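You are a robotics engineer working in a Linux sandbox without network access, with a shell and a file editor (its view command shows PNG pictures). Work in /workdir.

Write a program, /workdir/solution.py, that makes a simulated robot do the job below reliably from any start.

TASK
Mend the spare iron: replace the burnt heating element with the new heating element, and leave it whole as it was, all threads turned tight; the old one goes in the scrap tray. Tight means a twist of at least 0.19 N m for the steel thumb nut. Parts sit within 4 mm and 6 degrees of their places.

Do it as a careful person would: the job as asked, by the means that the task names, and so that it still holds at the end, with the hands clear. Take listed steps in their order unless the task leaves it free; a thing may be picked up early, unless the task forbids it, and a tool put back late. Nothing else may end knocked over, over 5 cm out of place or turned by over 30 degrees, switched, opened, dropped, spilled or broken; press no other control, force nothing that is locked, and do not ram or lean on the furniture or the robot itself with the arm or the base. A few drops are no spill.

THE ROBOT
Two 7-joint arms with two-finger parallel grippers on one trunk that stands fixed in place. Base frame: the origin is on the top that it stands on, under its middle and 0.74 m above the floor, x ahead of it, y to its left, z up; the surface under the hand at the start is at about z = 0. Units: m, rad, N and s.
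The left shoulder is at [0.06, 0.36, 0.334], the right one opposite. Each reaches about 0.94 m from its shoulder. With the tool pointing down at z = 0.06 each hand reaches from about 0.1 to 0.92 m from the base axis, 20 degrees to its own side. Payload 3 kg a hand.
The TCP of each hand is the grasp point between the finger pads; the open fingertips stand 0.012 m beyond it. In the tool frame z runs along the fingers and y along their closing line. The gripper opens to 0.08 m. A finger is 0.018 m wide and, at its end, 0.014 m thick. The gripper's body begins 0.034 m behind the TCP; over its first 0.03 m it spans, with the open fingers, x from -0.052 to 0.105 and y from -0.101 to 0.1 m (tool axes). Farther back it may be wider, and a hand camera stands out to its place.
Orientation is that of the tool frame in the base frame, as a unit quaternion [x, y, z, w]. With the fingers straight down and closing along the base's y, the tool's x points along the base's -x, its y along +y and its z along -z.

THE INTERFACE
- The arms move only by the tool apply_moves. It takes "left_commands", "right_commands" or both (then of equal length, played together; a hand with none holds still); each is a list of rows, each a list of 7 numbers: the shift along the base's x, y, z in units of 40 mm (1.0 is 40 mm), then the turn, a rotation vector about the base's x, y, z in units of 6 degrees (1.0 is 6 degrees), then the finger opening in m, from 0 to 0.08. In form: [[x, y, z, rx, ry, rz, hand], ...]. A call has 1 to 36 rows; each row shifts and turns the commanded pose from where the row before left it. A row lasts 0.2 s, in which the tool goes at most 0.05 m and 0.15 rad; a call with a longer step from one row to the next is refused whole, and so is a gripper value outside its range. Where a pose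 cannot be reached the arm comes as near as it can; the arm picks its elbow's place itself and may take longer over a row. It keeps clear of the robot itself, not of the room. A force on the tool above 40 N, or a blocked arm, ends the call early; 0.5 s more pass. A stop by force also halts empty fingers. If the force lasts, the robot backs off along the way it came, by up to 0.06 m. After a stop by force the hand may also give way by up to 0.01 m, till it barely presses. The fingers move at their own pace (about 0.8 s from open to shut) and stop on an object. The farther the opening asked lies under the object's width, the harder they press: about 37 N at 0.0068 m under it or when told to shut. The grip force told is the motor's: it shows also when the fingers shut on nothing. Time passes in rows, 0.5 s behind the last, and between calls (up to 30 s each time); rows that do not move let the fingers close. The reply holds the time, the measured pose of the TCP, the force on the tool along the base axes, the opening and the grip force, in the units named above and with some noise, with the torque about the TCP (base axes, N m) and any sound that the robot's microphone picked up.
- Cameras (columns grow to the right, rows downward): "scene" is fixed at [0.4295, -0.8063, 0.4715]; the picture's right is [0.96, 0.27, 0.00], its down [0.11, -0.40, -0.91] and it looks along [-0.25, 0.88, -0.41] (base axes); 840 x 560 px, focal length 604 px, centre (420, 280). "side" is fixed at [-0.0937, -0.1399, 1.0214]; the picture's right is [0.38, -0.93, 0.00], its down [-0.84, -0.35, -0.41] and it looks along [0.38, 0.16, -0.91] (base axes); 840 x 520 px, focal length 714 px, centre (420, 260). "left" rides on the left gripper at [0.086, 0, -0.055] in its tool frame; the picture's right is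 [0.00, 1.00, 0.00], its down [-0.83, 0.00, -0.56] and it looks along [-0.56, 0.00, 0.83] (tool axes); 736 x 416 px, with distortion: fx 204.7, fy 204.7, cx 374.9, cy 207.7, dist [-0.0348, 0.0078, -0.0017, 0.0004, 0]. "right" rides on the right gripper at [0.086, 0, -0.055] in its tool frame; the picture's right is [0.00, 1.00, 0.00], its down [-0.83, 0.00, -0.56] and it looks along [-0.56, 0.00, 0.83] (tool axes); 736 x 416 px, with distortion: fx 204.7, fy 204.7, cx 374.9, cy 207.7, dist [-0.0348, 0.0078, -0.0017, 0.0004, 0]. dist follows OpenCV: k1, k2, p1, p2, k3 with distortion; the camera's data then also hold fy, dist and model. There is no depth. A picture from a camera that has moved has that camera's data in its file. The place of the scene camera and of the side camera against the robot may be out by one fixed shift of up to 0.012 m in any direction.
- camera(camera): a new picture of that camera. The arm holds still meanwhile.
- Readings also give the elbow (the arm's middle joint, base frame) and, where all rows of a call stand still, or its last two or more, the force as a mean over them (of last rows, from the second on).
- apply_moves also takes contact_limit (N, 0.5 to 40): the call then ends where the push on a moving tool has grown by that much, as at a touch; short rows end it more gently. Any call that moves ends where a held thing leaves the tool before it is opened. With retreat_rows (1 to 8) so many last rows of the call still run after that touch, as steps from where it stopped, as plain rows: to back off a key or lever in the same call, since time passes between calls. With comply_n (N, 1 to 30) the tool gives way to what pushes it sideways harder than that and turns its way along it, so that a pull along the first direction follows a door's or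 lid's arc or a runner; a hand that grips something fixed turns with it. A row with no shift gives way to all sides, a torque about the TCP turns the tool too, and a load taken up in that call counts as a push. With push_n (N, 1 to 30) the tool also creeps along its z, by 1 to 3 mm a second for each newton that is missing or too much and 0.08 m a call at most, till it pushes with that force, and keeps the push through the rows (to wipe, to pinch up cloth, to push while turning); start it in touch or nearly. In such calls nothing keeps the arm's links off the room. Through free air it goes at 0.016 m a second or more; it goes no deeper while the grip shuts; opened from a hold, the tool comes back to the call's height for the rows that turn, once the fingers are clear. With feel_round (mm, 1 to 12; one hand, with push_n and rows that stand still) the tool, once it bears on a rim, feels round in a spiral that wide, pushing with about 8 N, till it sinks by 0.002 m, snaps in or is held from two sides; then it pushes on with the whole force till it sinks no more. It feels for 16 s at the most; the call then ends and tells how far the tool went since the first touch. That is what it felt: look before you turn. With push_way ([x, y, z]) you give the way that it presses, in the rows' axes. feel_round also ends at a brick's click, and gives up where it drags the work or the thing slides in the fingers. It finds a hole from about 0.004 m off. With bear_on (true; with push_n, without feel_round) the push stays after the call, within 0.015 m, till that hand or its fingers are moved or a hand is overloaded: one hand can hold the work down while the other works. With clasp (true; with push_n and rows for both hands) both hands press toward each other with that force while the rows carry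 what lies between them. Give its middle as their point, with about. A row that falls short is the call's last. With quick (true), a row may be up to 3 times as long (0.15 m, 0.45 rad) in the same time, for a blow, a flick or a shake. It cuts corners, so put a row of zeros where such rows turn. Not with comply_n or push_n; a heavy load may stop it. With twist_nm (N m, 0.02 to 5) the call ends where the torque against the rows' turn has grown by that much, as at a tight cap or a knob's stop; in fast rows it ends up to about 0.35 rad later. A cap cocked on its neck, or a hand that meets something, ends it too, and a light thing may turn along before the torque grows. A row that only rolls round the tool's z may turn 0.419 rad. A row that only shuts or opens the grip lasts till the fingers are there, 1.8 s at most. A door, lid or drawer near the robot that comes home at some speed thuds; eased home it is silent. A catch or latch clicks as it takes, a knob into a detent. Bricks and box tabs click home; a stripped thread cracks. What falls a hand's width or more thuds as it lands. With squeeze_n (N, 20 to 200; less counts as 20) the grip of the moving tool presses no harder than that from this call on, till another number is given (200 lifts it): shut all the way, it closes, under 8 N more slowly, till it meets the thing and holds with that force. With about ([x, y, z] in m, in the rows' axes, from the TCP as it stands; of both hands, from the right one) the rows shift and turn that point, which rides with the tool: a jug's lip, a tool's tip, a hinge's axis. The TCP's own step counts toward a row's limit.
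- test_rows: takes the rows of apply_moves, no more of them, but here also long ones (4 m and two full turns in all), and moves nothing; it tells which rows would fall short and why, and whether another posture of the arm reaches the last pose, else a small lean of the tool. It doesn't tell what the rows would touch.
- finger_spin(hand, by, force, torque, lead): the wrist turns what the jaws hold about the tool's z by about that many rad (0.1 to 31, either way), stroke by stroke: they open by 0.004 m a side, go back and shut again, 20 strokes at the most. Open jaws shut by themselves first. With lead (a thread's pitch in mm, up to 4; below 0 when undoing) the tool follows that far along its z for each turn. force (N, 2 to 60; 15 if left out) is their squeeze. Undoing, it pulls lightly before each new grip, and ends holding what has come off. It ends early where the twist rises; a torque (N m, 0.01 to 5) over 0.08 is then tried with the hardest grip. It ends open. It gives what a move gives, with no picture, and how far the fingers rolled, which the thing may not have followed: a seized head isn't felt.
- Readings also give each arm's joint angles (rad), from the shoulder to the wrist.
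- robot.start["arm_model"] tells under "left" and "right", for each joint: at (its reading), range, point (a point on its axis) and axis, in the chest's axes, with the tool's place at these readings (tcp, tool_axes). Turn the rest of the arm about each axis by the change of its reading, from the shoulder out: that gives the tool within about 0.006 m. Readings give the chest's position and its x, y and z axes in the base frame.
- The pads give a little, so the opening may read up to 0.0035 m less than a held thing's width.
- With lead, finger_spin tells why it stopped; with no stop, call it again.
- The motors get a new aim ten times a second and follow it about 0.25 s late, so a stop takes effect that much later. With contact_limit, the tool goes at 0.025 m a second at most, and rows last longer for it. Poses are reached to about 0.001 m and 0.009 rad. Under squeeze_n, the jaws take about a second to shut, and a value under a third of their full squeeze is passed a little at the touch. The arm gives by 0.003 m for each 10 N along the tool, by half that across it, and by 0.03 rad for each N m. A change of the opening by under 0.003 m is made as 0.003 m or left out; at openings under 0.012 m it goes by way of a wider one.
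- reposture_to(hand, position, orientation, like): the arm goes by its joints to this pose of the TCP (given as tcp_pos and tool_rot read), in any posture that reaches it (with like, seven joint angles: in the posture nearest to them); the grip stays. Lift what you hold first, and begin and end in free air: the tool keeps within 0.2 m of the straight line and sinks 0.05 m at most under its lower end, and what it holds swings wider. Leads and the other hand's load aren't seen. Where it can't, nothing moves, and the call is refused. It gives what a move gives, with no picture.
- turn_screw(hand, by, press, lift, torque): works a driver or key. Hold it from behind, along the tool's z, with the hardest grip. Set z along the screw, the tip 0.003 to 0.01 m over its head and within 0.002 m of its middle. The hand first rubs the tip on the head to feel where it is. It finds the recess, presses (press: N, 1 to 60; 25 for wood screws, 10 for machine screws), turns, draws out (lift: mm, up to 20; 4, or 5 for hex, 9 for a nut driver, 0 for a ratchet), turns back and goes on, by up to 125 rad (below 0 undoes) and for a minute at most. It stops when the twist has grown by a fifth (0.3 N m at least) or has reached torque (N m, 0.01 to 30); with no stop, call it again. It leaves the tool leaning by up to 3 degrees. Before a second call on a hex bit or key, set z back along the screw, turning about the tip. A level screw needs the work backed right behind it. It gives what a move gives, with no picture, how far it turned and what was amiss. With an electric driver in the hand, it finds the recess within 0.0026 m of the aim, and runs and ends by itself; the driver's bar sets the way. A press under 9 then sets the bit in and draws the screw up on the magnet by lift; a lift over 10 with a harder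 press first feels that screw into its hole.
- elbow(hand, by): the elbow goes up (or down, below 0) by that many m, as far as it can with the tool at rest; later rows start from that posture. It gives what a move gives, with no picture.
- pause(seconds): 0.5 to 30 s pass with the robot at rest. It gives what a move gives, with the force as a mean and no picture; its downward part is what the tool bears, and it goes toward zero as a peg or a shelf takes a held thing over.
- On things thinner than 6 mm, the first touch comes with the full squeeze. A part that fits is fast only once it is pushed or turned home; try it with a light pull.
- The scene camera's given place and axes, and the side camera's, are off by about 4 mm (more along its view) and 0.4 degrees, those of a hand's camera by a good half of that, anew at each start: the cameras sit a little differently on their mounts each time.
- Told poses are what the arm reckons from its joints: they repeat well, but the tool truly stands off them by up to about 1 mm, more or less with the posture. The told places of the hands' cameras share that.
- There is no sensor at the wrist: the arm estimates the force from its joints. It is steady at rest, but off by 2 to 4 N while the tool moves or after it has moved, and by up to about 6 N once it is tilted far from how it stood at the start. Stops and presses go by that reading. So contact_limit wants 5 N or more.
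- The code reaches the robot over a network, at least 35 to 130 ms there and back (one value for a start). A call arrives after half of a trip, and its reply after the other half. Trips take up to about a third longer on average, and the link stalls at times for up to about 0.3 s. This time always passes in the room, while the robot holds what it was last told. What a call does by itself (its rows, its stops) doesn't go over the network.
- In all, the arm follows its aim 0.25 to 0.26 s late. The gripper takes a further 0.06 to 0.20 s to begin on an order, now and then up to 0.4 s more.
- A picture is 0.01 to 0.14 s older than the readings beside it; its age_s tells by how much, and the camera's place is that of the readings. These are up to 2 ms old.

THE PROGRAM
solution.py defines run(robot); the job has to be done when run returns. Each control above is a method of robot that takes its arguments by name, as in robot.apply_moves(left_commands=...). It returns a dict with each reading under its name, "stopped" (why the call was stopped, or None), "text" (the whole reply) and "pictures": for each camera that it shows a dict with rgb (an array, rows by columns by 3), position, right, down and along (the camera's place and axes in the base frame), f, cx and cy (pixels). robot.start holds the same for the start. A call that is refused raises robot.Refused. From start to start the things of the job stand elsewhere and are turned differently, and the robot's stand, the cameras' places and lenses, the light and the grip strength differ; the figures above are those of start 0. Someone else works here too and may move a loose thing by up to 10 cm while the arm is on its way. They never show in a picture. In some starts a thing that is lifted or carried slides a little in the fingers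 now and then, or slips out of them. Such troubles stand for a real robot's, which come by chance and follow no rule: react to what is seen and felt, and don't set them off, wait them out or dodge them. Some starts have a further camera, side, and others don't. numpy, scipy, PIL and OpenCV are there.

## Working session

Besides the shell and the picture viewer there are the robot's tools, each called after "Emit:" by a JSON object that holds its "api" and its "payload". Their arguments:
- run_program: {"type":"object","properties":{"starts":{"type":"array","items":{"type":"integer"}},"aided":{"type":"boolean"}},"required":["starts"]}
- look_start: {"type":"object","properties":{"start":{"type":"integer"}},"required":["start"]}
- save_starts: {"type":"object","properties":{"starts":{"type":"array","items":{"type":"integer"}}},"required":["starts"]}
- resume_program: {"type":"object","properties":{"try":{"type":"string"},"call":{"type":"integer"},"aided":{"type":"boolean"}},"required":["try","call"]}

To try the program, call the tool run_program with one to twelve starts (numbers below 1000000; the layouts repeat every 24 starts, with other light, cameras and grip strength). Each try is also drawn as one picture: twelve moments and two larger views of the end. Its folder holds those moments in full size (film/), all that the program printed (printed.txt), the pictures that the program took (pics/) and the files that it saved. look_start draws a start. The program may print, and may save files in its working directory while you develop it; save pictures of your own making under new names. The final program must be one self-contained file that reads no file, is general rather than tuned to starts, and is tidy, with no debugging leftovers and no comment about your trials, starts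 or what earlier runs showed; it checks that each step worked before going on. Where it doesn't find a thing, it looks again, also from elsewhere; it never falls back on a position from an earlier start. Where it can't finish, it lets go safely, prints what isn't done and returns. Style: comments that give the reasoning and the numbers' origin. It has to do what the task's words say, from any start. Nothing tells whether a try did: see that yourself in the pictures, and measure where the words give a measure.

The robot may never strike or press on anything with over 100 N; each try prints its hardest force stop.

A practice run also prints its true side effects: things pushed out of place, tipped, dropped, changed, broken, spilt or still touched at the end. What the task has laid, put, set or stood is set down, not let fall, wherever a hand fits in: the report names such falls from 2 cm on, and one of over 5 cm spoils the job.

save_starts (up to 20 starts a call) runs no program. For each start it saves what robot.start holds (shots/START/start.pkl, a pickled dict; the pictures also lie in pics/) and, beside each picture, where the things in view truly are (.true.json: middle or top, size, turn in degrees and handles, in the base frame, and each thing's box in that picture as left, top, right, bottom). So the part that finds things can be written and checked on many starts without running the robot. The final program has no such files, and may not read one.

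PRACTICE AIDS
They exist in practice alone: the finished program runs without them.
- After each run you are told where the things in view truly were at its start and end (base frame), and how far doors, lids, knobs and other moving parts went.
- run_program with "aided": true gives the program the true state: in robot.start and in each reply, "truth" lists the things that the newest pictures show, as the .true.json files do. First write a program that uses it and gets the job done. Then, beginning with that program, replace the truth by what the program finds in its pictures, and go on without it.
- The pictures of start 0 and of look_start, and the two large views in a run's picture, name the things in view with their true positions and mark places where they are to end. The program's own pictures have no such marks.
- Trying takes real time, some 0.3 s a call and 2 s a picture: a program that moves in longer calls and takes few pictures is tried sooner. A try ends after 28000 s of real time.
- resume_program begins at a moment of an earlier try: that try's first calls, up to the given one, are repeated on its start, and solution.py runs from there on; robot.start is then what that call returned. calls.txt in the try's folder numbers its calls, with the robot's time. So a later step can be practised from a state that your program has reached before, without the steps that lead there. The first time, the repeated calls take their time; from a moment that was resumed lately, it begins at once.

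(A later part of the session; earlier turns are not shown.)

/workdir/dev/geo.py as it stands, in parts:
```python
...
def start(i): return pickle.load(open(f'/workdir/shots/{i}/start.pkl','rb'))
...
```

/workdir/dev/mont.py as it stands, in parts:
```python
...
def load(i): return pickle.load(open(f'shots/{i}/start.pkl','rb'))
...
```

```bash
cd /workdir && cat src/e_arm.py src/f_bench.py
```

```text
# ---------------------------------------------------------------------------
# The arms.
# ---------------------------------------------------------------------------

DOWN = turn(y=180)           # fingers down, closing along y, camera toward the robot
# A wall shelf overhangs the bench, out of all the hand cameras' sight. These
# are its two lower front corners (x, z) with the robot standing at its nearest.
SHELF = ((0.223, 0.714), (0.243, 0.694))
HEADROOM = 0.075             # the forearm's radius of 0.055, and 0.02 to spare
FOREARM = 0.384              # from the wrist to the forearm's top, along joint 5


def between(start, end, other_way=False, stride=0.03):
    """Poses along a straight line, a row apart. The roll about the tool's z
    is split off, since a joint limit may call for the long way round."""
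    change = inverse(start) @ end
    x, y, z, w = Rotation.from_matrix(change[:3, :3]).as_quat(canonical=True)
    roll = 2 * np.arctan2(z, w)
    lean = rotvec_of(change @ pose_of(rotvec=-roll * UP))
    if other_way:
        roll -= np.copysign(2 * np.pi, roll)
    way = end[:3, 3] - start[:3, 3]
    count = int(max(np.linalg.norm(way) / stride, (abs(roll) + np.linalg.norm(lean)) / 0.14)) + 1
    return [pose_of(k * way) @ start @ pose_of(rotvec=k * lean) @ pose_of(rotvec=k * roll * UP)
            for k in np.arange(1, count + 1) / count]


def pose_gap(start, end):
    """The shift and the turn, in the base's axes, from one pose to another."""
    return np.r_[end[:3, 3] - start[:3, 3], rotvec_of(end[:3, :3] @ start[:3, :3].T)]


class Chain:
    """An arm's joints, to foresee what a move will do to its posture."""

    def __init__(self, model, chest):
        self.at = np.array(model["at"])
        self.low, self.high = np.array(model["range"]).T
        self.low[3] = 0.6     # straighter than this, the arm can't tell or give force along itself
        self.points, self.axes = np.array(model["point"]) + chest, unit(np.array(model["axis"]))
        self.skew = np.cross(np.eye(3), self.axes[:, None])
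        self.tool = pose_of(np.add(model["tcp"], chest), rotvec_of(np.array(model["tool_axes"]).T))

    def place(self, angles):
        """The tool's pose, and each joint's point and axis."""
        change = (angles - self.at)[:, None, None]
        turns = np.tile(np.eye(4), (7, 1, 1))
        turns[:, :3, :3] += np.sin(change) * self.skew + (1 - np.cos(change)) * self.skew @ self.skew
        turns[:, :3, 3] = self.points - dot(turns[:, :3, :3], self.points[:, None])
        for k in range(1, 7):
            turns[k] = turns[k - 1] @ turns[k]
        points = dot(turns[:, :3, :3], self.points[:, None]) + turns[:, :3, 3]
        return turns[6] @ self.tool, points, dot(turns[:, :3, :3], self.axes[:, None])

    def jacobian(self, angles):
        tool, points, axes = self.place(angles)
        return tool, np.hstack([np.cross(axes, tool[:3, 3] - points), axes]).T

    def reach(self, angles, pose, spare=0.02):
        """The nearest joint angles for a pose, as the robot finds them, or None."""
        for _ in range(12):
            tool, jacobian = self.jacobian(angles)
            gap = pose_gap(tool, pose)
            if np.abs(gap).max() < 0.001:
                return angles
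            for _ in range(2):
                step = jacobian.T @ np.linalg.solve(jacobian @ jacobian.T + 1e-4 * np.eye(6), gap)
                stuck = (angles + step < self.low + spare) | (angles + step > self.high - spare)
                if not stuck.any():
                    break
                jacobian[:, stuck] = 0
            angles = angles + step.clip(-0.3, 0.3)
        return None

    def lowered(self, angles, drop):
        """The posture with the elbow swung down and the tool at rest."""
        tool, points, _ = self.place(angles)
        goal = points[3, 2] - drop
        for _ in range(40):
            if self.place(angles)[1][3, 2] <= goal:
                break
            swing = 0.05 * np.linalg.svd(self.jacobian(angles)[1])[2][-1]
            swung = self.reach(min(angles + swing, angles - swing, key=lambda a: self.place(a)[1][3, 2]), tool)
            if swung is None:
                break
            angles = swung
        return angles

    def headroom(self, angles):
        """The distance of the forearm's axis from the shelf."""
        _, points, axes = self.place(angles)
        back = axes[4] * np.sign(axes[4] @ (points[3] - points[4]))
        forearm = points[4] + np.linspace(0, FOREARM, 30)[:, None] * back
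        return min(np.hypot((x - forearm[:, 0]).clip(0), (z - forearm[:, 2]).clip(0)).min() for x, z in SHELF)

    def follow(self, angles, path, spare):
        """How far the elbow must go down for a path to pass under the shelf,
        and the joint angles at its end; None if the arm can't follow it."""
        least = min(HEADROOM, self.headroom(angles) - 0.003)
        for drop in (0.0, 0.03, 0.06, 0.1):
            posture = self.lowered(angles, drop)
            for pose in path:
                posture = self.reach(posture, pose, spare)
                if posture is None:
                    return None
                if self.headroom(posture) < least:
                    break
            else:
                return drop, posture
        return None


@functools.lru_cache(maxsize=None)
def hand_shape(millimetres, in_view=False):
    return solid(*gripper(millimetres / 1000)[3 if in_view else 0:])


class Slipped(Trouble):
    """The part is not in the fingers, or not as it should be."""


class Arm:
    """One arm with its camera. readings are shared: each reply tells of both."""

    def __init__(self, robot, side, readings):
        self.robot, self.side, self.readings = robot, side, readings
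        self.chain = Chain(robot.start["arm_model"][side], np.array(robot.start["chest position"]))
        self.mount, self.calibrated = np.zeros(6), False
        self.opening = self.read("gripper_width")
        self.load = None      # the held part, as a thing in the tool frame
        self.width = 0.0      # how far that part keeps the fingers apart

    def read(self, name):
        return self.readings[f"{self.side}_{name}"]

    @property
    def pose(self):
        return pose_of(self.read("tcp_pos"), Rotation.from_quat(self.read("tool_rot")).as_rotvec())

    @property
    def angles(self):
        return np.array(self.read("joint angles"))

    def hand(self, pose, opening=None, in_view=False):
        opening = self.read("gripper_width") if opening is None else opening
        return Thing(hand_shape(round(1000 * opening), in_view), pose)

    def call(self, control, **arguments):
        reply = getattr(self.robot, control)(**arguments)
        self.readings.update(reply)
        return reply["stopped"]

    def view(self, picture=None):
        picture = picture or self.robot.camera(camera=self.side)["pictures"][self.side]
        return View(picture, self.mount, self.hand(self.pose, in_view=True))

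    def play(self, path, rest=2, **options):
        """Runs through the poses and lets the arm settle; tells why it stopped."""
        units = np.repeat([0.04, np.radians(6)], 3)
        steps = [pose_gap(a, b) / units for a, b in zip([self.pose] + path, path)] + [np.zeros(6)] * rest
        rows = [step.tolist() + [self.opening] for step in steps]
        stopped = self.call("apply_moves", **{f"{self.side}_commands": rows}, **options)
        if self.load and self.read("gripper_width") < self.width - 0.006:
            self.load = None
            raise Slipped("it left the fingers")
        return stopped

    def follow(self, path):
        """A move through free air. It goes in pieces, since the elbow drifts
        from what was foreseen and may have to be swung down on the way."""
        while path:
            piece, path = path[:14], path[14:]
            drop, _ = self.chain.follow(self.angles, piece, 0.0) or (0.0, None)
            if drop:
                self.call("elbow", hand=self.side, by=-drop)
            stopped = self.play(piece, rest=0 if path else 2)
            if stopped:
                raise Trouble(f"the {self.side} arm was stopped: {stopped}")

    def move(self, goal, stride=0.03):
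        """A short straight move that has to arrive."""
        self.follow(between(self.pose, goal, stride=stride))
        if np.linalg.norm(pose_gap(self.pose, goal)[:3]) > 0.004:
            raise Trouble(f"the {self.side} hand did not get to {goal[:3, 3].round(3)}")

    def feel(self, goal, limit=6):
        """A slow straight move that ends at a touch; tells whether it did.
        The force estimate is off by up to 4 N in motion, hence the limit."""
        return bool(self.play(between(self.pose, goal, stride=0.005), contact_limit=limit))

    def jaws(self, opening):
        self.opening = opening
        self.play([], rest=4, squeeze_n=200)


# ---------------------------------------------------------------------------
# The bench: what stands where, and ways for the hand between those things.
# ---------------------------------------------------------------------------

# The workplace round the repair mat, in the base's axes: the bench's ends,
# the wall behind it, and the laundry tub and cloth dish at its right end.
BENCH_X, BENCH_Y = (-0.39, 0.41), (-0.6, 0.6)
ROOM = solid(box((0.41, 0.5), (-0.8, 0.8), (0.0, 0.5)),
             box((0.01, 0.3), (-0.595, -0.395), (0.0, 0.085)),
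             box((0.03, 0.28), (-0.58, -0.41), (0.0, 0.145)),
             box((-0.15, 0.02), (-0.62, -0.42), (0.0, 0.06)))
# The feet of the robot's two arms and of its camera mast, in the base frame.
FEET = solid(drum(0.06, 0.36, (0.0, 0.4), 0.105), drum(0.06, -0.36, (0.0, 0.4), 0.105),
             box((-0.08, 0.085), (-0.05, 0.05), (0.0, 0.1)), drum(0, 0, (0.0, 0.5), 0.03))


def clearance(thing, obstacles, enough=0.04):
    """How near a thing comes to any of the obstacles, up to enough."""
    probes = carry(thing.pose, thing.shape.probes)
    for other in obstacles:
        if np.linalg.norm(other.middle - thing.middle) < other.shape.radius + thing.shape.radius + enough:
            enough = min(enough, other.distance(probes).min())
            if other.shape.radius < 0.2:     # a stud can pass between the probes of the hand
                enough = min(enough, thing.distance(carry(other.pose, other.shape.probes)).min())
    return enough


def at_height(pose, z):
    return shift(z=z - pose[2, 3]) @ pose


def route(arm, start, angles, goal, obstacles, opening=None, load=None, spare=0.02):
    """A path from start to goal: up, across and down, round a corner if need
    be. Gives the path and the joint angles at its end, or None."""

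    def room(pose):
        moving = [arm.hand(pose, opening)] + ([Thing(load.shape, pose @ load.pose)] if load else [])
        return min(clearance(thing, obstacles, 0.015) for thing in moving)

    least = min(room(start), room(goal), 0.015) - 0.002
    a, b = start[:3, 3], goal[:3, 3]
    side = unit(np.cross(UP, b - a))
    detours = (0.0, 0.07, -0.07, 0.14, -0.14) if np.linalg.norm((b - a)[:2]) > 0.1 else (0.0,)
    for other_way in (False, True):
        for height in sorted({max(a[2], b[2], z) for z in (0.0, 0.14, 0.21, 0.26)}):
            first, last = at_height(start, height), at_height(goal, height)
            across = between(first, last, other_way, stride=0.025)
            share = np.arange(1, len(across) + 1) / len(across)
            for detour in detours:
                path = [pose_of(side * detour * np.sin(np.pi * k)) @ pose for k, pose in zip(share, across)]
                path = (between(start, first) if height > a[2] else []) + path
                path += between(last, goal) if height > b[2] else []
                if all(room(pose) > least for pose in path):
                    followed = arm.chain.follow(angles, path, spare)
                    if followed:
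                        return path, followed[1]
    return None


def parking_places(parts, obstacles, origin):
    """A place and a grip for each part on the free left end of the bench. The
    biggest chooses first; its hand then counts as an obstacle for the rest."""
    spots = np.array([(x, y, 0) for x in np.arange(0.0, 0.4, 0.015) for y in np.arange(0.15, 0.6, 0.015)]) + origin
    # With the tool down, the left arm works well this far from its shoulder.
    spots = spots[np.abs(np.linalg.norm(spots[:, :2] - (0.06, 0.36), axis=1) - 0.525) < 0.2]
    taken, places = [], {}
    for part in parts:
        best = (-1.0, None)
        hand = hand_shape(round(1000 * part.opening))
        for yaw in part.parking_yaws:
            pose = turn(z=yaw) @ part.upright
            points = carry(pose, part.shape.probes[::2]) + spots[:, None]
            room = np.min([other.distance(points).min(axis=1) for other in obstacles + taken], axis=0)
            # The bench's edge gets more room: what falls there is lost.
            room = np.minimum(room, origin[1] + BENCH_Y[1] - points[..., 1].max(axis=1) - 0.02)
            good = np.argsort(-room)[:120]
            points = carry(pose @ part.grips[0], hand.probes[::3]) + spots[good, None]
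            room = np.minimum(room[good], np.min([other.distance(points).min(axis=1) for other in obstacles], axis=0))
            worth = room.clip(None, 0.028) - 0.02 * np.linalg.norm(spots[good] - origin, axis=1)
            if worth.max() > best[0]:
                best = (worth.max(), pose_of(spots[good[worth.argmax()]]) @ pose, room[worth.argmax()])
        if best[2] < 0.005:
            raise Trouble(f"there is no room to lay the {part.name} aside")
        places[part.name] = best[1]
        taken += [Thing(solid(part.shape.probes), best[1]), Thing(hand, best[1] @ part.grips[0])]
    return places


class Part(Thing):
    """A part of the iron. seat: its pose in the iron; grips: tool poses in its
    own frame, best first; width: its size between the fingers."""

    def __init__(self, name, shape, grips, width, opening, seat=np.eye(4), parking_yaws=(0,)):
        super().__init__(shape, None, FLAT)
        self.name, self.grips, self.width, self.opening = name, grips, width, opening
        self.seat, self.parking_yaws = seat, parking_yaws
        self.foot = shape.vertices[:, 2].min()
        # The pose that stands it on the bench with its middle over the origin.
        self.upright = shift(0, -shape.middle[1], -self.foot)


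def make_parts():
    # The fingers reach 14 mm beyond the TCP, so each grip takes the top 12 to
    # 24 mm of the part and stays clear of what lies under it.
    nuts = [Part(f"{end} nut", NUT, [shift(z=0.141) @ turn(z=yaw) @ DOWN for yaw in (0, -90, 90, 180, -45, 45)],
                 0.0245, 0.045, shift(y=y), range(-180, 180, 45)) for end, y in zip(("rear", "front"), STUDS)]
    handle = Part("handle", HANDLE, [shift(0, 0.009, 0.114) @ turn(z=yaw) @ DOWN for yaw in (-90, 90)],
                  0.030, 0.055, parking_yaws=range(-90, 121, 30))
    # The studs stand higher than the hand's body and camera while it holds the
    # knob. Turned 35 degrees off their line, it lets both pass beside it.
    cover = Part("cover", COVER, [shift(0, 0.009, 0.068) @ turn(z=yaw) @ DOWN for yaw in (-55, -125, 55, 125)],
                 0.031, 0.05, parking_yaws=range(-120, 91, 15))
    # The block lies only 30 mm behind the rear stud. Taken near one end, with
    # the hand leaning out that way, it lets the stud pass beside the body.
    grips = [shift(side * 0.02, 0.0876, 0.046) @ turn(y=side * lean) @ turn(z=90 - 90 * side * way) @ DOWN
             for way in (1, -1) for lean in (22, 32) for side in (1, -1)]
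    elements = [Part(name, ELEMENT, grips, 0.0146, 0.03) for name in ("burnt element", "new element")]
    return nuts, handle, cover, *elements
```

```bash
cd /workdir && cat dev/lib.py dev/geo.py dev/xlib.py dev/mk.sh dev/sum.py; cat dev/t7.py; python3 dev/sum.py
```

```text
import sys,glob,pickle
sys.path.insert(0,'/workdir/dev')
from geo import shot,start,things
exec(''.join(open(f).read() for f in sorted(glob.glob('/workdir/src/[a-f]_*.py'))),globals())
CAMT=np.eye(4);CAMT[:3]=np.column_stack([[0,1,0],[-0.8269,0,-0.5624],[-0.5624,0,0.8269],[0.085,0.0003,-0.0559]])
def mkview(c,mount,w=None):
    if w is None: w=c.get('rep',{}).get('left_gripper_width',0.05)
    v=View(c,mount,None); v.tool=v.told@inverse(CAMT)
    ls=gripper(w); ls=ls[3:]
    v.hand=Thing(Shape([(l,UNSEEN,UNSEEN) for l in ls],spacing=1),v.tool); v.rgb=c['rgb']; return v
COL={ANY:(0,255,255),DARK:(0,255,0),BRIGHT:(255,255,0),RED:(255,0,0),BRASS:(255,0,255)}
def draw(v,ths,others=(),sc=3,crop=None,pad=12,tag=''):
    E=[v.edges(t,[o for o in (*ths,*others) if o is not t]) for t in ths]
    px=np.vstack([e[1] for e in E]);lk=np.concatenate([e[3] for e in E])
    if crop is None:
        if len(px)==0: crop=(0,0,736,416)
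        else: crop=(*np.maximum(px.min(0)-pad,0).astype(int),*np.minimum(px.max(0)+pad,[736,416]).astype(int))
    if sc>20: sc=sc/max(crop[2]-crop[0],crop[3]-crop[1])
    im=cv2.resize(v.rgb[crop[1]:crop[3],crop[0]:crop[2],::-1],None,fx=sc,fy=sc,interpolation=cv2.INTER_CUBIC)
    im=(255*(im/255.)**0.75).astype(np.uint8)
    for p,l in zip(px,lk):
        q=((p-crop[:2]+.5)*sc-.5); cv2.circle(im,(int(round(q[0])),int(round(q[1]))),1,COL[l],-1)
    cv2.putText(im,str(tag),(3,14),0,.5,(0,255,255))
    return im
def sheet(ims,cols=2,f='a'):
    H=max(i.shape[0] for i in ims);W=max(i.shape[1] for i in ims)
    ims=[np.pad(i,((0,H-i.shape[0]),(0,W-i.shape[1]),(0,0))) for i in ims]
    while len(ims)%cols: ims.append(ims[0]*0)
    cv2.imwrite(f'/workdir/dev/{f}.jpg',np.vstack([np.hstack(ims[r:r+cols]) for r in range(0,len(ims),cols)]),[1,90])
def ortho(v,pose,xs,ys,z,res=0.0003,grid=0.01):
    # rows = x, cols = y in the frame `pose`
    X,Y=np.meshgrid(np.arange(xs[0],xs[1],res),np.arange(ys[0],ys[1],res),indexing='ij')
    px=v.project(carry(pose,np.stack([X,Y,X*0+z],-1))).astype(np.float32)
    im=cv2.remap(v.rgb[:,:,::-1].copy(),px,None,cv2.INTER_CUBIC); im=(255*(im/255.)**0.7).astype(np.uint8)
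    for x in np.arange(np.ceil(xs[0]/grid),xs[1]/grid):
        for y in np.arange(np.ceil(ys[0]/grid),ys[1]/grid):
            cv2.circle(im,(int(round((y*grid-ys[0])/res)),int(round((x*grid-xs[0])/res))),2 if x%5==0 and y%5==0 else 1,(0,0,255) if x==0 or y==0 else (0,255,0),-1)
    return im
def show(T): return np.round(T[:3,3]*1000,1).tolist(),np.round(np.degrees(rotvec_of(T)),2).tolist()
import pickle,cv2,numpy as np,json,glob
def proj(c,P):
    d=np.asarray(P,float)-c['position'];z=d@c['along'];x=d@c['right']/z;y=d@c['down']/z
    if 'dist' in c:
        k1,k2,p1,p2,k3=c['dist'];r2=x*x+y*y;f=1+k1*r2+k2*r2**2+k3*r2**3
        x,y=x*f+2*p1*x*y+p2*(r2+2*x*x),y*f+p1*(r2+2*y*y)+2*p2*x*y
    return np.stack([c['cx']+c['f']*x,c['cy']+c.get('fy',c['f'])*y],-1)
def ray(c,u,v):
    K=np.array([[c['f'],0,c['cx']],[0,c.get('fy',c['f']),c['cy']],[0,0,1]])
    x,y=cv2.undistortPointsIter(np.array([[[u,v]]],float),K,np.array(c.get('dist',np.zeros(5))),None,None,(3,50,1e-9)).ravel()
    d=c['along']+x*c['right']+y*c['down'];return d/np.linalg.norm(d)
def onz(c,u,v,z):
    d=ray(c,u,v);return c['position']+d*(z-c['position'][2])/d[2]
def tri(obs):
    A=np.zeros((3,3));b=np.zeros(3)
    for c,u,v in obs:
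        d=ray(c,u,v);M=np.eye(3)-np.outer(d,d);A+=M;b+=M@c['position']
    return np.linalg.solve(A,b)
def start(i): return pickle.load(open(f'/workdir/shots/{i}/start.pkl','rb'))
def things(i): return {t['name']:t for f in glob.glob(f'/workdir/shots/{i}/pics/*.true.json') for t in json.load(open(f))['things']}
def shot(run,tag):
    d=sorted(glob.glob(f'/workdir/runs/{run}*'))[0]
    r=pickle.load(open(f'{d}/shot_{tag}.pkl','rb'));c=list(r['pictures'].values())[0];c['rep']=r;return c
import numpy as np, pickle, json
from scipy.spatial.transform import Rotation as Rot
DOWN=Rot.from_quat([0,1,0,0])
Rz=lambda a:Rot.from_euler('z',a,degrees=True)
Ry=lambda a:Rot.from_euler('y',a,degrees=True)
Rx=lambda a:Rot.from_euler('x',a,degrees=True)
import numpy as np
from scipy.spatial.transform import Rotation as Rot
MODEL={'left': {'at': [0.47962, -0.41172, 0.15411, 2.38621, 0.0665, 1.16379, 0.59411], 'range': [[-2.86234, 2.86234], [-1.72788, 1.72788], [-2.86234, 2.86234], [0.10472, 3.03687], [-2.86234, 2.86234], [-0.57596, 3.12414], [-3.64774, 2.07694]], 'point': [[0.06, 0.36, 0.0], [0.06, 0.36, 0.0], [-0.0522, 0.4183, 0.2896], [0.0083, 0.3726, 0.3223], [0.3243, 0.1523, 0.2457], [0.3243, 0.1523, 0.2457], [0.3972, 0.1031, 0.1387]], 'axis': [[0.0, 0.0, -1.0], [0.4614, 0.8872, 0.0], [0.355, -0.1846, -0.9165], [0.5807, 0.8118, 0.0614], [-0.7607, 0.5142, 0.3962], [0.5602, 0.8284, 0.0004], [0.0001, -0.0005, 1.0]], 'slides': [False, False, False, False, False, False, False], 'tcp': [0.3972, 0.1032, 0.0387], 'tool_axes': [[-1.0, 0.0005, 0.0001], [0.0005, 1.0, 0.0005], [-0.0001, 0.0005, -1.0]]}, 'right': {'at': [0.15184, -0.57666, 0.13317, 2.48238, 0.07697, 1.23308, 0.23789], 'range': [[-2.86234, 2.86234], [-1.72788, 1.72788], [-2.86234, 2.86234], [0.10472, 3.03687], [-2.86234, 2.86234], [-0.57596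, 3.12414], [-3.64774, 2.07694]], 'point': [[0.06, -0.36, 0.0], [0.06, -0.36, 0.0], [-0.1103, -0.3861, 0.2649], [-0.0442, -0.3649, 0.3095], [0.3329, -0.2668, 0.2598], [0.3329, -0.2668, 0.2598], [0.4183, -0.2461, 0.1528]], 'axis': [[0.0, 0.0, 1.0], [-0.1512, 0.9885, 0.0], [-0.539, -0.0825, 0.8383], [-0.2599, 0.9629, -0.0724], [0.9168, 0.2225, -0.3316], [-0.2358, 0.9718, 0.0001], [-0.0003, 0.0001, -1.0]], 'slides': [False, False, False, False, False, False, False], 'tcp': [0.4183, -0.2461, 0.0528], 'tool_axes': [[-1.0, -0.0002, 0.0003], [-0.0002, 1.0, 0.0001], [-0.0003, 0.0001, -1.0]]}}
class Kin:
    def __init__(s,m,chest=(0,0,0.334)):
        s.at=np.array(m['at']);s.rng=np.array(m['range']);s.pt=np.array(m['point'])+chest;s.ax=np.array(m['axis']);s.ax/=np.linalg.norm(s.ax,axis=1)[:,None]
        s.tcp=np.array(m['tcp'])+chest;s.R=np.array(m['tool_axes']).T
    def fk(s,q):
        R=np.eye(3);t=np.zeros(3);P=[];A=[]
        for i in range(7):
            P.append(R@s.pt[i]+t);A.append(R@s.ax[i])
            r=Rot.from_rotvec(s.ax[i]*(q[i]-s.at[i])).as_matrix()
            t=t+R@(s.pt[i]-r@s.pt[i]);R=R@r
        return R@s.tcp+t,R@s.R,np.array(P),np.array(A)

def shelf(k,q,ox):
    p,Rm,P,A=k.fk(q);w=P[4];a=A[4];f=w+a*0.384*np.sign(a@(P[3]-w));pts=f+(w-f)*np.linspace(0,1,40)[:,None]
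    c=min(np.hypot(np.maximum(0,ox+cx-pts[:,0]),np.maximum(0,cz-pts[:,2])).min() for cx,cz in[(-.012,.714),(.008,.694)])
    u=w-P[0];u/=np.linalg.norm(u);up=np.array([0,0,1.])-u*u[2];up/=np.linalg.norm(up);e=P[3]-P[0]
    return round(c*1000),round(np.degrees(np.arctan2(e@np.cross(u,up),e@up)))
class X:
    q=False
    def __init__(s,robot):
        s.r=robot; s.st=dict(robot.start); s.w={h:(0.08 if s.st[h+'_finger_force']<3 else 0.0) for h in('left','right')}
        for h in s.w:
            if s.st[h+'_finger_force']<3: s.w[h]=min(0.08,s.st[h+'_gripper_width'])
        s.c={}; s.quiet=False; s.n=0; s.ox=0.235; s.k={h:Kin(MODEL[h]) for h in MODEL}
    def p(s,h): return np.array(s.st[h+'_tcp_pos'])
    def R(s,h): return Rot.from_quat(s.st[h+'_tool_rot'])
    def rep(s,h,r,tag):
        s.st.update(r)
        std=('hardest','stops so','t:','left_','right_','chest','left joints','right joints','truth','taken')
        ex=[l for l in r['text'].split('\n') if not l.startswith(std)]
        e=(s.R(h)*DOWN.inv()).as_euler('xyz',degrees=True)
        if not s.quiet or r['stopped'] or ex or tag!='go': print(f"{tag} t={r['t']} {h[0]} p={r[h+'_tcp_pos']} e={np.round(e,1).tolist()} F={r[h+'_contact_force']} w={r[h+'_gripper_width']} g={r[h+'_finger_force']} {r[h+'_joint angles'] if s.q else ''} sh={shelf(s.k[h],r[h+'_joint angles'],s.ox)}",(r['stopped'] or '')[:30],' | '.join(l for l in ex if not (r['stopped'] and r['stopped'] in l))[:400])
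        return r
    def go(s,h,p=None,R=None,w=None,d=None,step=0.035,hold=0,**k):
        p0,R0=s.c.get(h,(s.p(h),s.R(h)))
        if w is not None: s.w[h]=w
        d=np.array(d,float) if d is not None else (np.array(p)-p0 if p is not None else np.zeros(3))
        rv=(R*R0.inv()).as_rotvec() if R is not None else np.zeros(3)
        n=int(max(np.linalg.norm(d)/step,np.linalg.norm(rv)/0.13))+1
        row=list(d/n/0.04)+list(np.degrees(rv)/n/6)+[s.w[h]]
        s.c[h]=(p0+d,R if R is not None else R0)
        rows=[row]*n+[[0]*6+[s.w[h]]]*hold
        while rows:
            r=s.r.apply_moves(**{h+'_commands':rows[:36]},**k); rows=rows[36:]
            s.rep(h,r,'go')
            if r['stopped'] and 'as much as was asked' not in r['stopped'] and not k: raise SystemExit('stopped')
            if r['stopped']:
                u=d/(np.linalg.norm(d)+1e-9); s.c[h]=(p0+u*(u@(s.p(h)-p0)),R0) if 'row\'s line' in r['stopped'] else (s.p(h),s.R(h)); break
        return r
    def shot(s,h,tag=''):
        r=s.r.camera(camera=h); s.st.update(r); s.n+=1
        keep={k:v for k,v in s.st.items() if k not in('text','arm_model')}
        pickle.dump(keep,open(f'shot_{tag or s.n}.pkl','wb'))
        return r
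    def truth(s,*names):
        for t in s.st.get('truth',[]):
            if any(n in t['name'] for n in names): print('   T',t['name'],t.get('centre'),t.get('size'),t.get('yaw'),t.get('tilt'),t.get('foot_top_z'),{k:v for k,v in t.items() if k not in('name','centre','size','yaw','tilt','foot_top_z','box')})
    def spin(s,h,**k):
        s.c.pop(h,None); return s.rep(h,s.r.finger_spin(hand=h,**k),'spin')
cat /workdir/dev/xlib.py "$1" > /workdir/solution.py
import json,glob,pickle,numpy as np
for i in range(28):
    th={}
    for f in sorted(glob.glob(f'shots/{i}/pics/*.true.json')):
        for t in json.load(open(f))['things']:
            th[t['name']]=t
    def g(n,z=False):
        t=th.get(n)
        if not t: return '-'
        c=t['centre']
        return f"{c[0]:.3f},{c[1]:.3f}"+(f",{c[2]:.3f}" if z else '')+f"@{t['yaw']:.0f}"+(f"t{t['tilt']}" if t['tilt'] else '')
    print(i,'cover',g('iron cover'),'| el',g('heating element',1),'| board',g('spare part board'),'| tray',g('scrap tray'),'| leaf',g('spare iron leaflet'))
from lib import *
import time
nuts,handle,cover,old,new=make_parts()
T=lambda t:pose_of((*t['centre'][:2],0))@turn(z=t['yaw']+90)
ims=[]
for i in range(24):
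    th=things(i);o=np.array([*th['iron cover']['centre'][:2],0])-[0,.003,0]
    obs=[Thing(ROOM,pose_of(o)),Thing(FEET,np.eye(4)),Thing(TRAY,T(th['scrap tray'])),Thing(LEAFLET,T(th['spare iron leaflet'])),Thing(MAT,pose_of(o))]
    t=time.time();pl=parking_places([cover,handle]+nuts[::-1],obs,o)
    P=[Thing(p.shape,pl[p.name]) for p in [cover,handle]+nuts]
    print(i,round(time.time()-t,1),[round(1000*clearance(p,obs+[q for q in P if q is not p])) for p in P],[round(yaw_of(p.pose)) for p in P])
    im=np.full((300,230,3),255,np.uint8)
    for t in obs+P:
        for c in t.shape.corners:
            q=((carry(t.pose,c)-o)[:,:2]*[1,-1]+[.1,.62])*440
            cv2.polylines(im,[cv2.convexHull(q.astype(np.int32))],True,(0,0,0) if t in obs else (0,0,255))
    cv2.line(im,(0,9),(230,9),(255,0,0));ims.append(im)
sheet(ims,8)
0 cover 0.235,-0.047@-90 | el 0.257,-0.294,0.019@140 | board 0.291,-0.321@-92 | tray 0.274,0.247@-108 | leaf 0.516,-0.062@-89
1 cover 0.235,-0.097@-90 | el 0.334,-0.340,0.019@-74 | board 0.302,-0.354@-87 | tray 0.246,0.166@-86 | leaf 0.527,-0.103@-90
2 cover 0.285,-0.047@-90 | el 0.346,-0.301,0.019@67 | board 0.322,-0.309@-98 | tray 0.343,0.261@-111 | leaf 0.585,-0.050@-90
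3 cover 0.235,-0.097@-90 | el 0.251,-0.380,0.019@-107 | board 0.310,-0.357@-81 | tray 0.290,0.199@-89 | leaf 0.527,-0.061@-91
4 cover 0.235,-0.047@-90 | el 0.272,-0.273,0.019@-160 | board 0.304,-0.317@-89 | tray 0.263,0.222@-85 | leaf 0.512,0.009@-85
5 cover 0.335,-0.097@-90 | el 0.352,-0.385,0.019@-88 | board 0.398,-0.357@-79 | tray 0.396,0.179@-84 | leaf 0.597,-0.071@-89
6 cover 0.335,-0.047@-90 | el 0.331,-0.306,0.016@-177t4 | board 0.425,-0.305@-94 | tray 0.381,0.261@-96 | leaf 0.605,-0.067@-90
7 cover 0.235,-0.147@-90 | el 0.226,-0.447,0.019@-175 | board 0.253,-0.412@-83 | tray 0.347,0.156@-91 | leaf 0.505,-0.214@-87
8 cover 0.235,-0.097@-90 | el 0.234,-0.344,0.019@-151 | board 0.297,-0.358@-79 | tray 0.268,0.196@-79 | leaf 0.500,-0.114@-90
9 cover 0.235,-0.097@-90 | el 0.309,-0.298,0.019@-176 | board 0.315,-0.360@-90 | tray 0.279,0.185@-89 | leaf 0.512,-0.187@-91
10 cover 0.235,-0.097@-90 | el 0.378,-0.287,0.016@-86t6 | board 0.315,-0.360@-90 | tray 0.316,0.186@-105 | leaf 0.535,-0.100@-90
11 cover 0.235,-0.097@-90 | el 0.281,-0.391,0.019@-164 | board 0.286,-0.354@-88 | tray 0.304,0.215@-89 | leaf 0.505,-0.101@-91
12 cover 0.235,-0.047@-90 | el 0.278,-0.325,0.019@-56 | board 0.303,-0.308@-97 | tray 0.325,0.269@-101 | leaf 0.502,-0.138@-87
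13 cover 0.235,-0.047@-90 | el 0.246,-0.296,0.019@-99 | board 0.296,-0.311@-94 | tray 0.267,0.233@-105 | leaf 0.515,-0.050@-94
14 cover 0.285,-0.097@-90 | el 0.348,-0.326,0.023@-26t7 | board 0.376,-0.365@-91 | tray 0.332,0.210@-80 | leaf 0.562,-0.114@-89
15 cover 0.285,-0.047@-90 | el 0.270,-0.302,0.019@165 | board 0.302,-0.312@-108 | tray 0.327,0.270@-92 | leaf 0.563,-0.096@-91
16 cover 0.335,-0.047@-90 | el 0.320,-0.266,0.019@-163 | board 0.411,-0.305@-84 | tray 0.401,0.241@-77 | leaf 0.616,-0.045@-94
17 cover 0.285,-0.047@-90 | el 0.337,-0.260,0.019@-164 | board 0.362,-0.309@-86 | tray 0.355,0.269@-88 | leaf 0.562,-0.026@-92
18 cover 0.335,0.003@-90 | el 0.382,-0.284,0.017@-180t4 | board 0.476,-0.260@-94 | tray 0.387,0.322@-95 | leaf 0.594,0.073@-90
19 cover 0.235,-0.047@-90 | el 0.335,-0.264,0.019@172 | board 0.317,-0.311@-87 | tray 0.274,0.255@-88 | leaf 0.535,-0.050@-90
20 cover 0.285,-0.097@-90 | el 0.274,-0.383,0.017@155t4 | board 0.365,-0.360@-90 | tray 0.368,0.173@-94 | leaf 0.573,-0.125@-87
21 cover 0.235,-0.047@-90 | el 0.238,-0.253,0.019@-178 | board 0.320,-0.300@-86 | tray 0.273,0.218@-82 | leaf 0.510,-0.067@-86
22 cover 0.285,-0.097@-90 | el 0.357,-0.408,0.019@156 | board 0.360,-0.365@-82 | tray 0.347,0.203@-84 | leaf 0.573,-0.166@-87
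23 cover 0.285,-0.097@-90 | el 0.273,-0.323,0.019@-165 | board 0.327,-0.367@-97 | tray 0.342,0.197@-101 | leaf 0.558,-0.096@-93
24 cover 0.235,-0.047@-90 | el 0.257,-0.294,0.019@140 | board 0.291,-0.321@-92 | tray 0.274,0.247@-108 | leaf 0.516,-0.062@-89
25 cover 0.235,-0.097@-90 | el 0.334,-0.340,0.019@-74 | board 0.302,-0.354@-87 | tray 0.246,0.166@-86 | leaf 0.527,-0.103@-90
26 cover 0.285,-0.047@-90 | el 0.346,-0.301,0.019@67 | board 0.322,-0.309@-98 | tray 0.343,0.261@-111 | leaf 0.585,-0.050@-90
27 cover 0.235,-0.097@-90 | el 0.251,-0.380,0.019@-107 | board 0.310,-0.357@-81 | tray 0.290,0.199@-89 | leaf 0.527,-0.061@-91
```

View /workdir/start0/pics/000_scene.png

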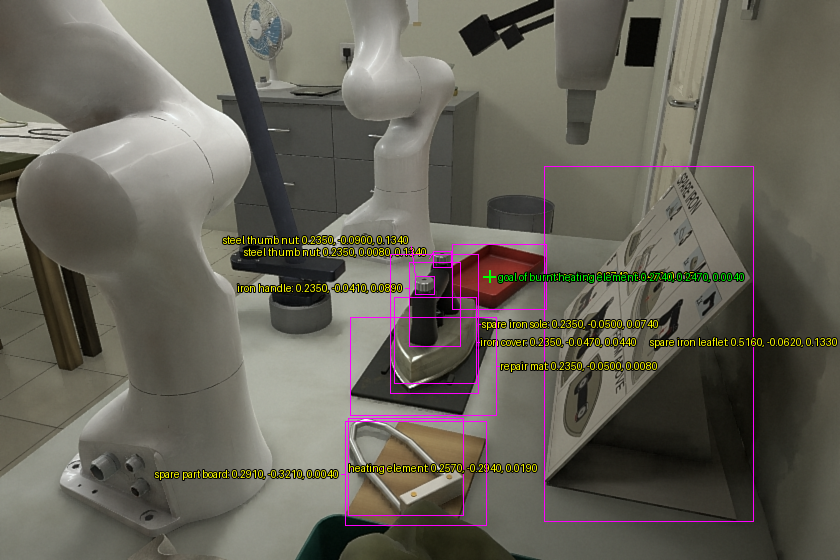

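View /workdir/start0/pics/000_right.png

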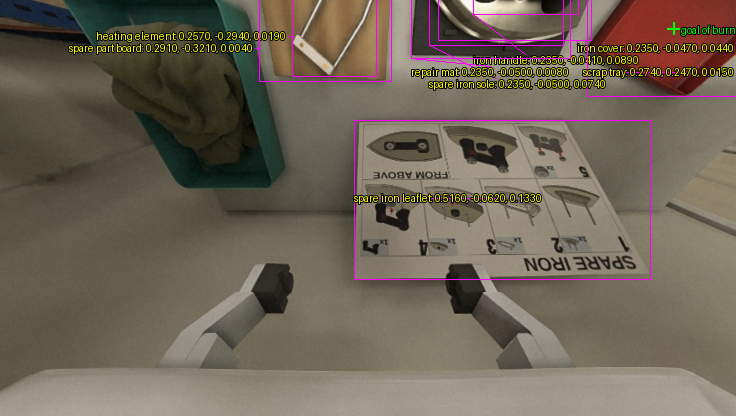

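```bash
cd /workdir && ls runs/017_start0 runs/017_start0/pics | head -40; head -20 runs/017_start0/calls.txt; tail -5 runs/017_start0/calls.txt; cat dev/e2.py; cat dev/e11.py dev/e12.py; cat runs/017_start0/printed.txt | cut -c1-260 | tail -30; python3 - <<'E'
import pickle
s=pickle.load(open('shots/5/start.pkl','rb'));print(s.keys());
for i in range(0,28,2):
    s=pickle.load(open(f'shots/{i}/start.pkl','rb'));print(i,s['left_tcp_pos'],s['right_tcp_pos'],s['left_tool_rot'],s['chest position'],list(s['pictures']))
E
```

```text
runs/017_start0:
calls.txt
film
film.png
pics
printed.txt
shot_on.pkl
shot_s0.pkl
shot_s1.pkl
shot_s2.pkl
shot_t.pkl
shot_up.pkl
solution.py

runs/017_start0/pics:
021_left.json
021_left.png
024_left.json
024_left.png
030_left.json
030_left.png
035_left.json
035_left.png
041_left.json
041_left.png
046_left.json
046_left.png
052_left.json
052_left.png
058_left.json
058_left.png
063_left.json
063_left.png
069_left.json
069_left.png
072_left.json
072_left.png
075_left.json
075_left.png
078_left.json
1 1.8 s apply_moves
2 3.8 s apply_moves
3 3.9 s camera
4 5.1 s apply_moves
5 6.0 s apply_moves
6 6.8 s apply_moves
7 7.6 s apply_moves
8 7.7 s camera
9 9.4 s apply_moves
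10 9.5 s camera
11 84.1 s finger_spin
12 84.2 s camera
13 146.0 s finger_spin
14 146.1 s camera
15 191.1 s finger_spin
16 191.2 s camera
17 192.6 s apply_moves
18 194.3 s apply_moves
19 194.3 s camera
20 196.6 s apply_moves
61 316.8 s camera
62 378.1 s finger_spin
63 378.2 s camera
64 410.3 s finger_spin
65 410.4 s camera
def run(robot):
    x=X(robot); L='left'
    x.go(L,d=[0,0,0.03],step=0.01); x.shot(L,'n0up'); x.truth('nut')
    x.go(L,[0.235,0.008,0.22],DOWN); x.shot(L,'n0up2')
    x.go(L,[0.40,0.42,0.22]); x.go(L,[0.45,0.48,0.04]); x.shot(L,'n0low')
    x.go(L,d=[0,0,-0.03],contact_limit=6); x.go(L,w=0.05); x.go(L,d=[0,0,0.04]); x.shot(L,'n0park'); x.truth('nut')
    x.go(L,[0.40,0.42,0.22]); x.shot(L,'n0park2')
    x.go(L,[0.235,-0.09,0.22]); x.go(L,[0.235,-0.09,0.17]); x.go(L,[0.235,-0.09,0.141],contact_limit=8)
    for i in range(4):
        r=x.spin(L,by=-31,lead=-1.0,torque=0.6)
        if r['left_finger_force']>3: break
    x.w[L]=0.0
    x.go(L,d=[0,0,0.03],step=0.01)
    x.go(L,[0.235,-0.09,0.22],DOWN)
    x.go(L,[0.40,0.42,0.22]); x.go(L,[0.51,0.48,0.04])
    x.go(L,d=[0,0,-0.03],contact_limit=6); x.go(L,w=0.05); x.go(L,d=[0,0,0.04]); x.shot(L,'n1park'); x.truth('nut')
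    x.go(L,[0.40,0.42,0.22],w=0.08)
    x.go(L,[0.235,-0.04,0.22]); x.go(L,[0.235,-0.04,0.17]); x.shot(L,'h0')
    x.go(L,[0.235,-0.04,0.17],Rz(-90)*DOWN); x.shot(L,'h1')
    x.go(L,[0.235,-0.04,0.17],Rz(-180)*DOWN); x.shot(L,'h2')
    x.go(L,[0.235,-0.04,0.17],Rz(-90)*DOWN)
    x.go(L,[0.235,-0.04,0.114],contact_limit=8); x.shot(L,'h3')
def run(robot):
    x=X(robot); L='left'; x.w[L]=0; x.quiet=True
    Q=x.R(L); g=x.p(L); cover=g[2]<0.21
    top=0.068+(0.141-0.049)+0.006 if cover else 0.114+(0.141-0.052)+0.006
    g[2]=top
    for dx,dy,a in[(0,0,0),(0.0015,0,0),(0.003,0,0),(-0.003,0,0),(0,0.002,0),(0,-0.003,0),(0,0,2),(0,0,4),(0.0045,0,0)]:
        x.go(L,g+[dx,dy,0],Rz(a)*Q,hold=2)
        r=x.go(L,d=[0,0,-0.03],contact_limit=6,step=0.002); print('try',dx,dy,a,'sank',round(top-x.p(L)[2],4),np.round(x.p(L)-g,4),r['left_contact_force'])
        if r['stopped']:
            r=x.go(L,d=[0,0,0],hold=3,push_n=8,feel_round=5); x.c.pop(L); print('  felt to',np.round(x.p(L)-g,4),[l for l in r['text'].split('\n') if not l.startswith(('left','right','chest','t:'))])
        x.shot(L,'t'); x.truth('cover' if cover else 'handle')
        x.go(L,d=[0,0,top-x.p(L)[2]],step=0.005)
    x.go(L,g,Q,hold=2)
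    x.quiet=False
    x.go(L,d=[0,0,-0.11],contact_limit=8,step=0.004); x.go(L,w=0.045);x.shot(L,'t'); x.truth('cover','handle','sole')
def run(robot):
    x=X(robot); L='left'; x.w[L]=0.0
    x.go(L,hold=3,squeeze_n=25); 
    x.go(L,d=[0,0,0.025],step=0.01,hold=2); x.shot(L,'up'); x.truth('nut')
    x.go(L,R=DOWN,hold=2)
    base=x.c[L][0].copy(); base[2]=0.162
    for dx,dy in[(0,0),(0.001,0),(0.002,0),(0.003,0),(0,-0.001),(0,-0.002),(0,-0.003)]:
        x.go(L,base+[dx,dy,0],hold=3); print('off',dx,dy)
        x.go(L,d=[0,0,-0.016],step=0.001,contact_limit=5); x.go(L,hold=3); x.shot(L,'t'); x.truth('nut')
        x.go(L,d=[0,0,0.012],step=0.005)
    x.go(L,base+[0.001,0,0],hold=3)
    x.go(L,d=[0,0,-0.016],step=0.001,contact_limit=5); x.go(L,hold=3); x.shot(L,'on'); x.truth('nut')
    for i in range(6):
        r=x.spin(L,by=31,lead=1.0,torque=0.25); x.shot(L,f's{i}'); x.truth('nut','sole')
        if r['stopped']: break
    print(r['text'])
   T steel thumb nut [0.235, -0.09, 0.134] [0.026, 0.025, 0.017] -90.0 0 [0.126, 0.143] {}
   T spare iron sole [0.235, -0.05, 0.074] [0.222, 0.12, 0.133] -90.0 0 [0.008, 0.141] {}
spin t=410.3 l p=[0.2347, 0.0079, 0.1393] e=[-0.2, 0.8, -125.8] F=[-0.1, 0.2, -0.1] w=0.0381 g=0.0  sh=(116, 2) the twist at the wrist rose to fingers rolled: 1.92 | strokes: 4
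   T steel thumb nut [0.235, 0.008, 0.134] [0.026, 0.025, 0.017] -116.0 0 [0.126, 0.143] {}
   T steel thumb nut [0.235, -0.09, 0.134] [0.026, 0.025, 0.017] -90.0 0 [0.126, 0.143] {}
   T spare iron sole [0.235, -0.05, 0.074] [0.222, 0.12, 0.133] -90.0 0 [0.008, 0.141] {}
t: 410.3
left_tcp_pos: [0.2347, 0.0079, 0.1393]
left_tool_rot: [0.89, 0.455, 0.005, -0.005]
left_contact_force: [-0.1, 0.2, -0.1]
left_mean force: [-0.09, 0.09, -0.11]
left_moment: [-0.31, -0.01, -0.12]
left_gripper_width: 0.0381
left_finger_force: 0.0
left_joint angles: [0.658, -0.07, 0.466, 2.744, 0.047, 0.471, -1.115]
left_elbow: [0.078, 0.2989, 0.654]
right_tcp_pos: [0.3993, -0.4196, 0.3797]
right_tool_rot: [0.0, 1.0, 0.0, 0.0]
right_contact_force: [-2.6, 1.6, -0.9]
right_mean force: [-2.65, 1.68, -0.94]
right_moment: [-0.26, -0.24, 0.14]
right_gripper_width: 0.08
right_finger_force: 0.0
right_joint angles: [-0.01, -0.684, -0.138, 2.574, -0.093, 1.248, -0.089]
right_elbow: [-0.0761, -0.3699, 0.6312]
chest position: [-0.0001, 0.0001, 0.334]
chest axes: [[1.0, 0.0, 0.0], [0.0, 1.0, 0.0], [0.0, 0.0, 1.0]]
fingers rolled: 1.92
strokes: 4
stopped: the twist at the wrist rose to the torque asked for
dict_keys(['stopped', 'text', 't', 'left_tcp_pos', 'left_tool_rot', 'left_contact_force', 'left_moment', 'left_gripper_width', 'left_finger_force', 'left_joint angles', 'left_elbow', 'right_tcp_pos', 'right_tool_rot', 'right_contact_force', 'right_moment', 'right_gripper_width', 'right_finger_force', 'right_joint angles', 'right_elbow', 'chest position', 'chest axes', 'pictures', 'arm_model'])
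0 [0.3971, 0.1032, 0.3725] [0.4184, -0.2459, 0.3867] [0.0, 1.0, 0.0, 0.0] [-0.0001, 0.0001, 0.334] ['scene', 'right', 'left', 'side']
2 [0.4653, 0.1374, 0.3987] [0.4793, -0.2417, 0.3507] [0.0, 1.0, 0.0, 0.0] [0.0, 0.0001, 0.334] ['scene', 'right', 'left', 'side']
4 [0.4626, 0.1467, 0.3244] [0.4017, -0.2728, 0.3861] [-0.001, 1.0, 0.0, 0.0] [-0.0001, -0.0001, 0.3341] ['scene', 'right', 'left', 'side']
6 [0.5796, 0.2162, 0.329] [0.4339, -0.2185, 0.3556] [-0.001, 1.0, 0.0, 0.0] [-0.0001, 0.0, 0.334] ['scene', 'right', 'left', 'side']
8 [0.4107, -0.001, 0.2985] [0.443, -0.4561, 0.3878] [0.0, 1.0, 0.0, 0.001] [0.0001, -0.0002, 0.334] ['scene', 'right', 'left', 'side']
10 [0.4095, 0.0338, 0.3283] [0.439, -0.3483, 0.386] [-0.001, 1.0, 0.0, 0.0] [0.0002, 0.0001, 0.3341] ['scene', 'right', 'left', 'side']
12 [0.3984, 0.0996, 0.405] [0.412, -0.256, 0.3911] [0.0, 1.0, 0.0, 0.0] [-0.0002, 0.0001, 0.334] ['scene', 'right', 'left', 'side']
14 [0.4737, 0.1046, 0.3307] [0.397, -0.279, 0.3796] [0.0, 1.0, 0.0, 0.0] [0.0002, -0.0001, 0.334] ['scene', 'right', 'left', 'side']
16 [0.5268, 0.1385, 0.3274] [0.5833, -0.3476, 0.3089] [0.0, 1.0, 0.0, 0.0] [0.0, -0.0001, 0.3341] ['scene', 'right', 'left', 'side']
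18 [0.5082, 0.2325, 0.3084] [0.4527, -0.173, 0.3627] [0.001, 1.0, 0.0, 0.001] [0.0001, -0.0001, 0.3342] ['scene', 'right', 'left', 'side']
20 [0.4777, 0.0847, 0.3325] [0.4367, -0.3472, 0.3399] [-0.001, 1.0, 0.0, 0.0] [-0.0001, -0.0002, 0.3341] ['scene', 'right', 'left', 'side']
22 [0.4784, 0.0802, 0.3823] [0.3931, -0.2837, 0.4016] [0.001, 1.0, 0.0, 0.0] [-0.0001, -0.0, 0.3341] ['scene', 'right', 'left', 'side']
24 [0.4601, 0.1543, 0.3456] [0.4116, -0.2566, 0.3635] [0.0, 1.0, 0.0, 0.0] [-0.0, 0.0, 0.3339] ['scene', 'right', 'left', 'side']
26 [0.4651, 0.1384, 0.3683] [0.477, -0.3177, 0.3587] [0.0, 1.0, 0.001, -0.001] [0.0001, -0.0001, 0.3342] ['scene', 'right', 'left', 'side']
```

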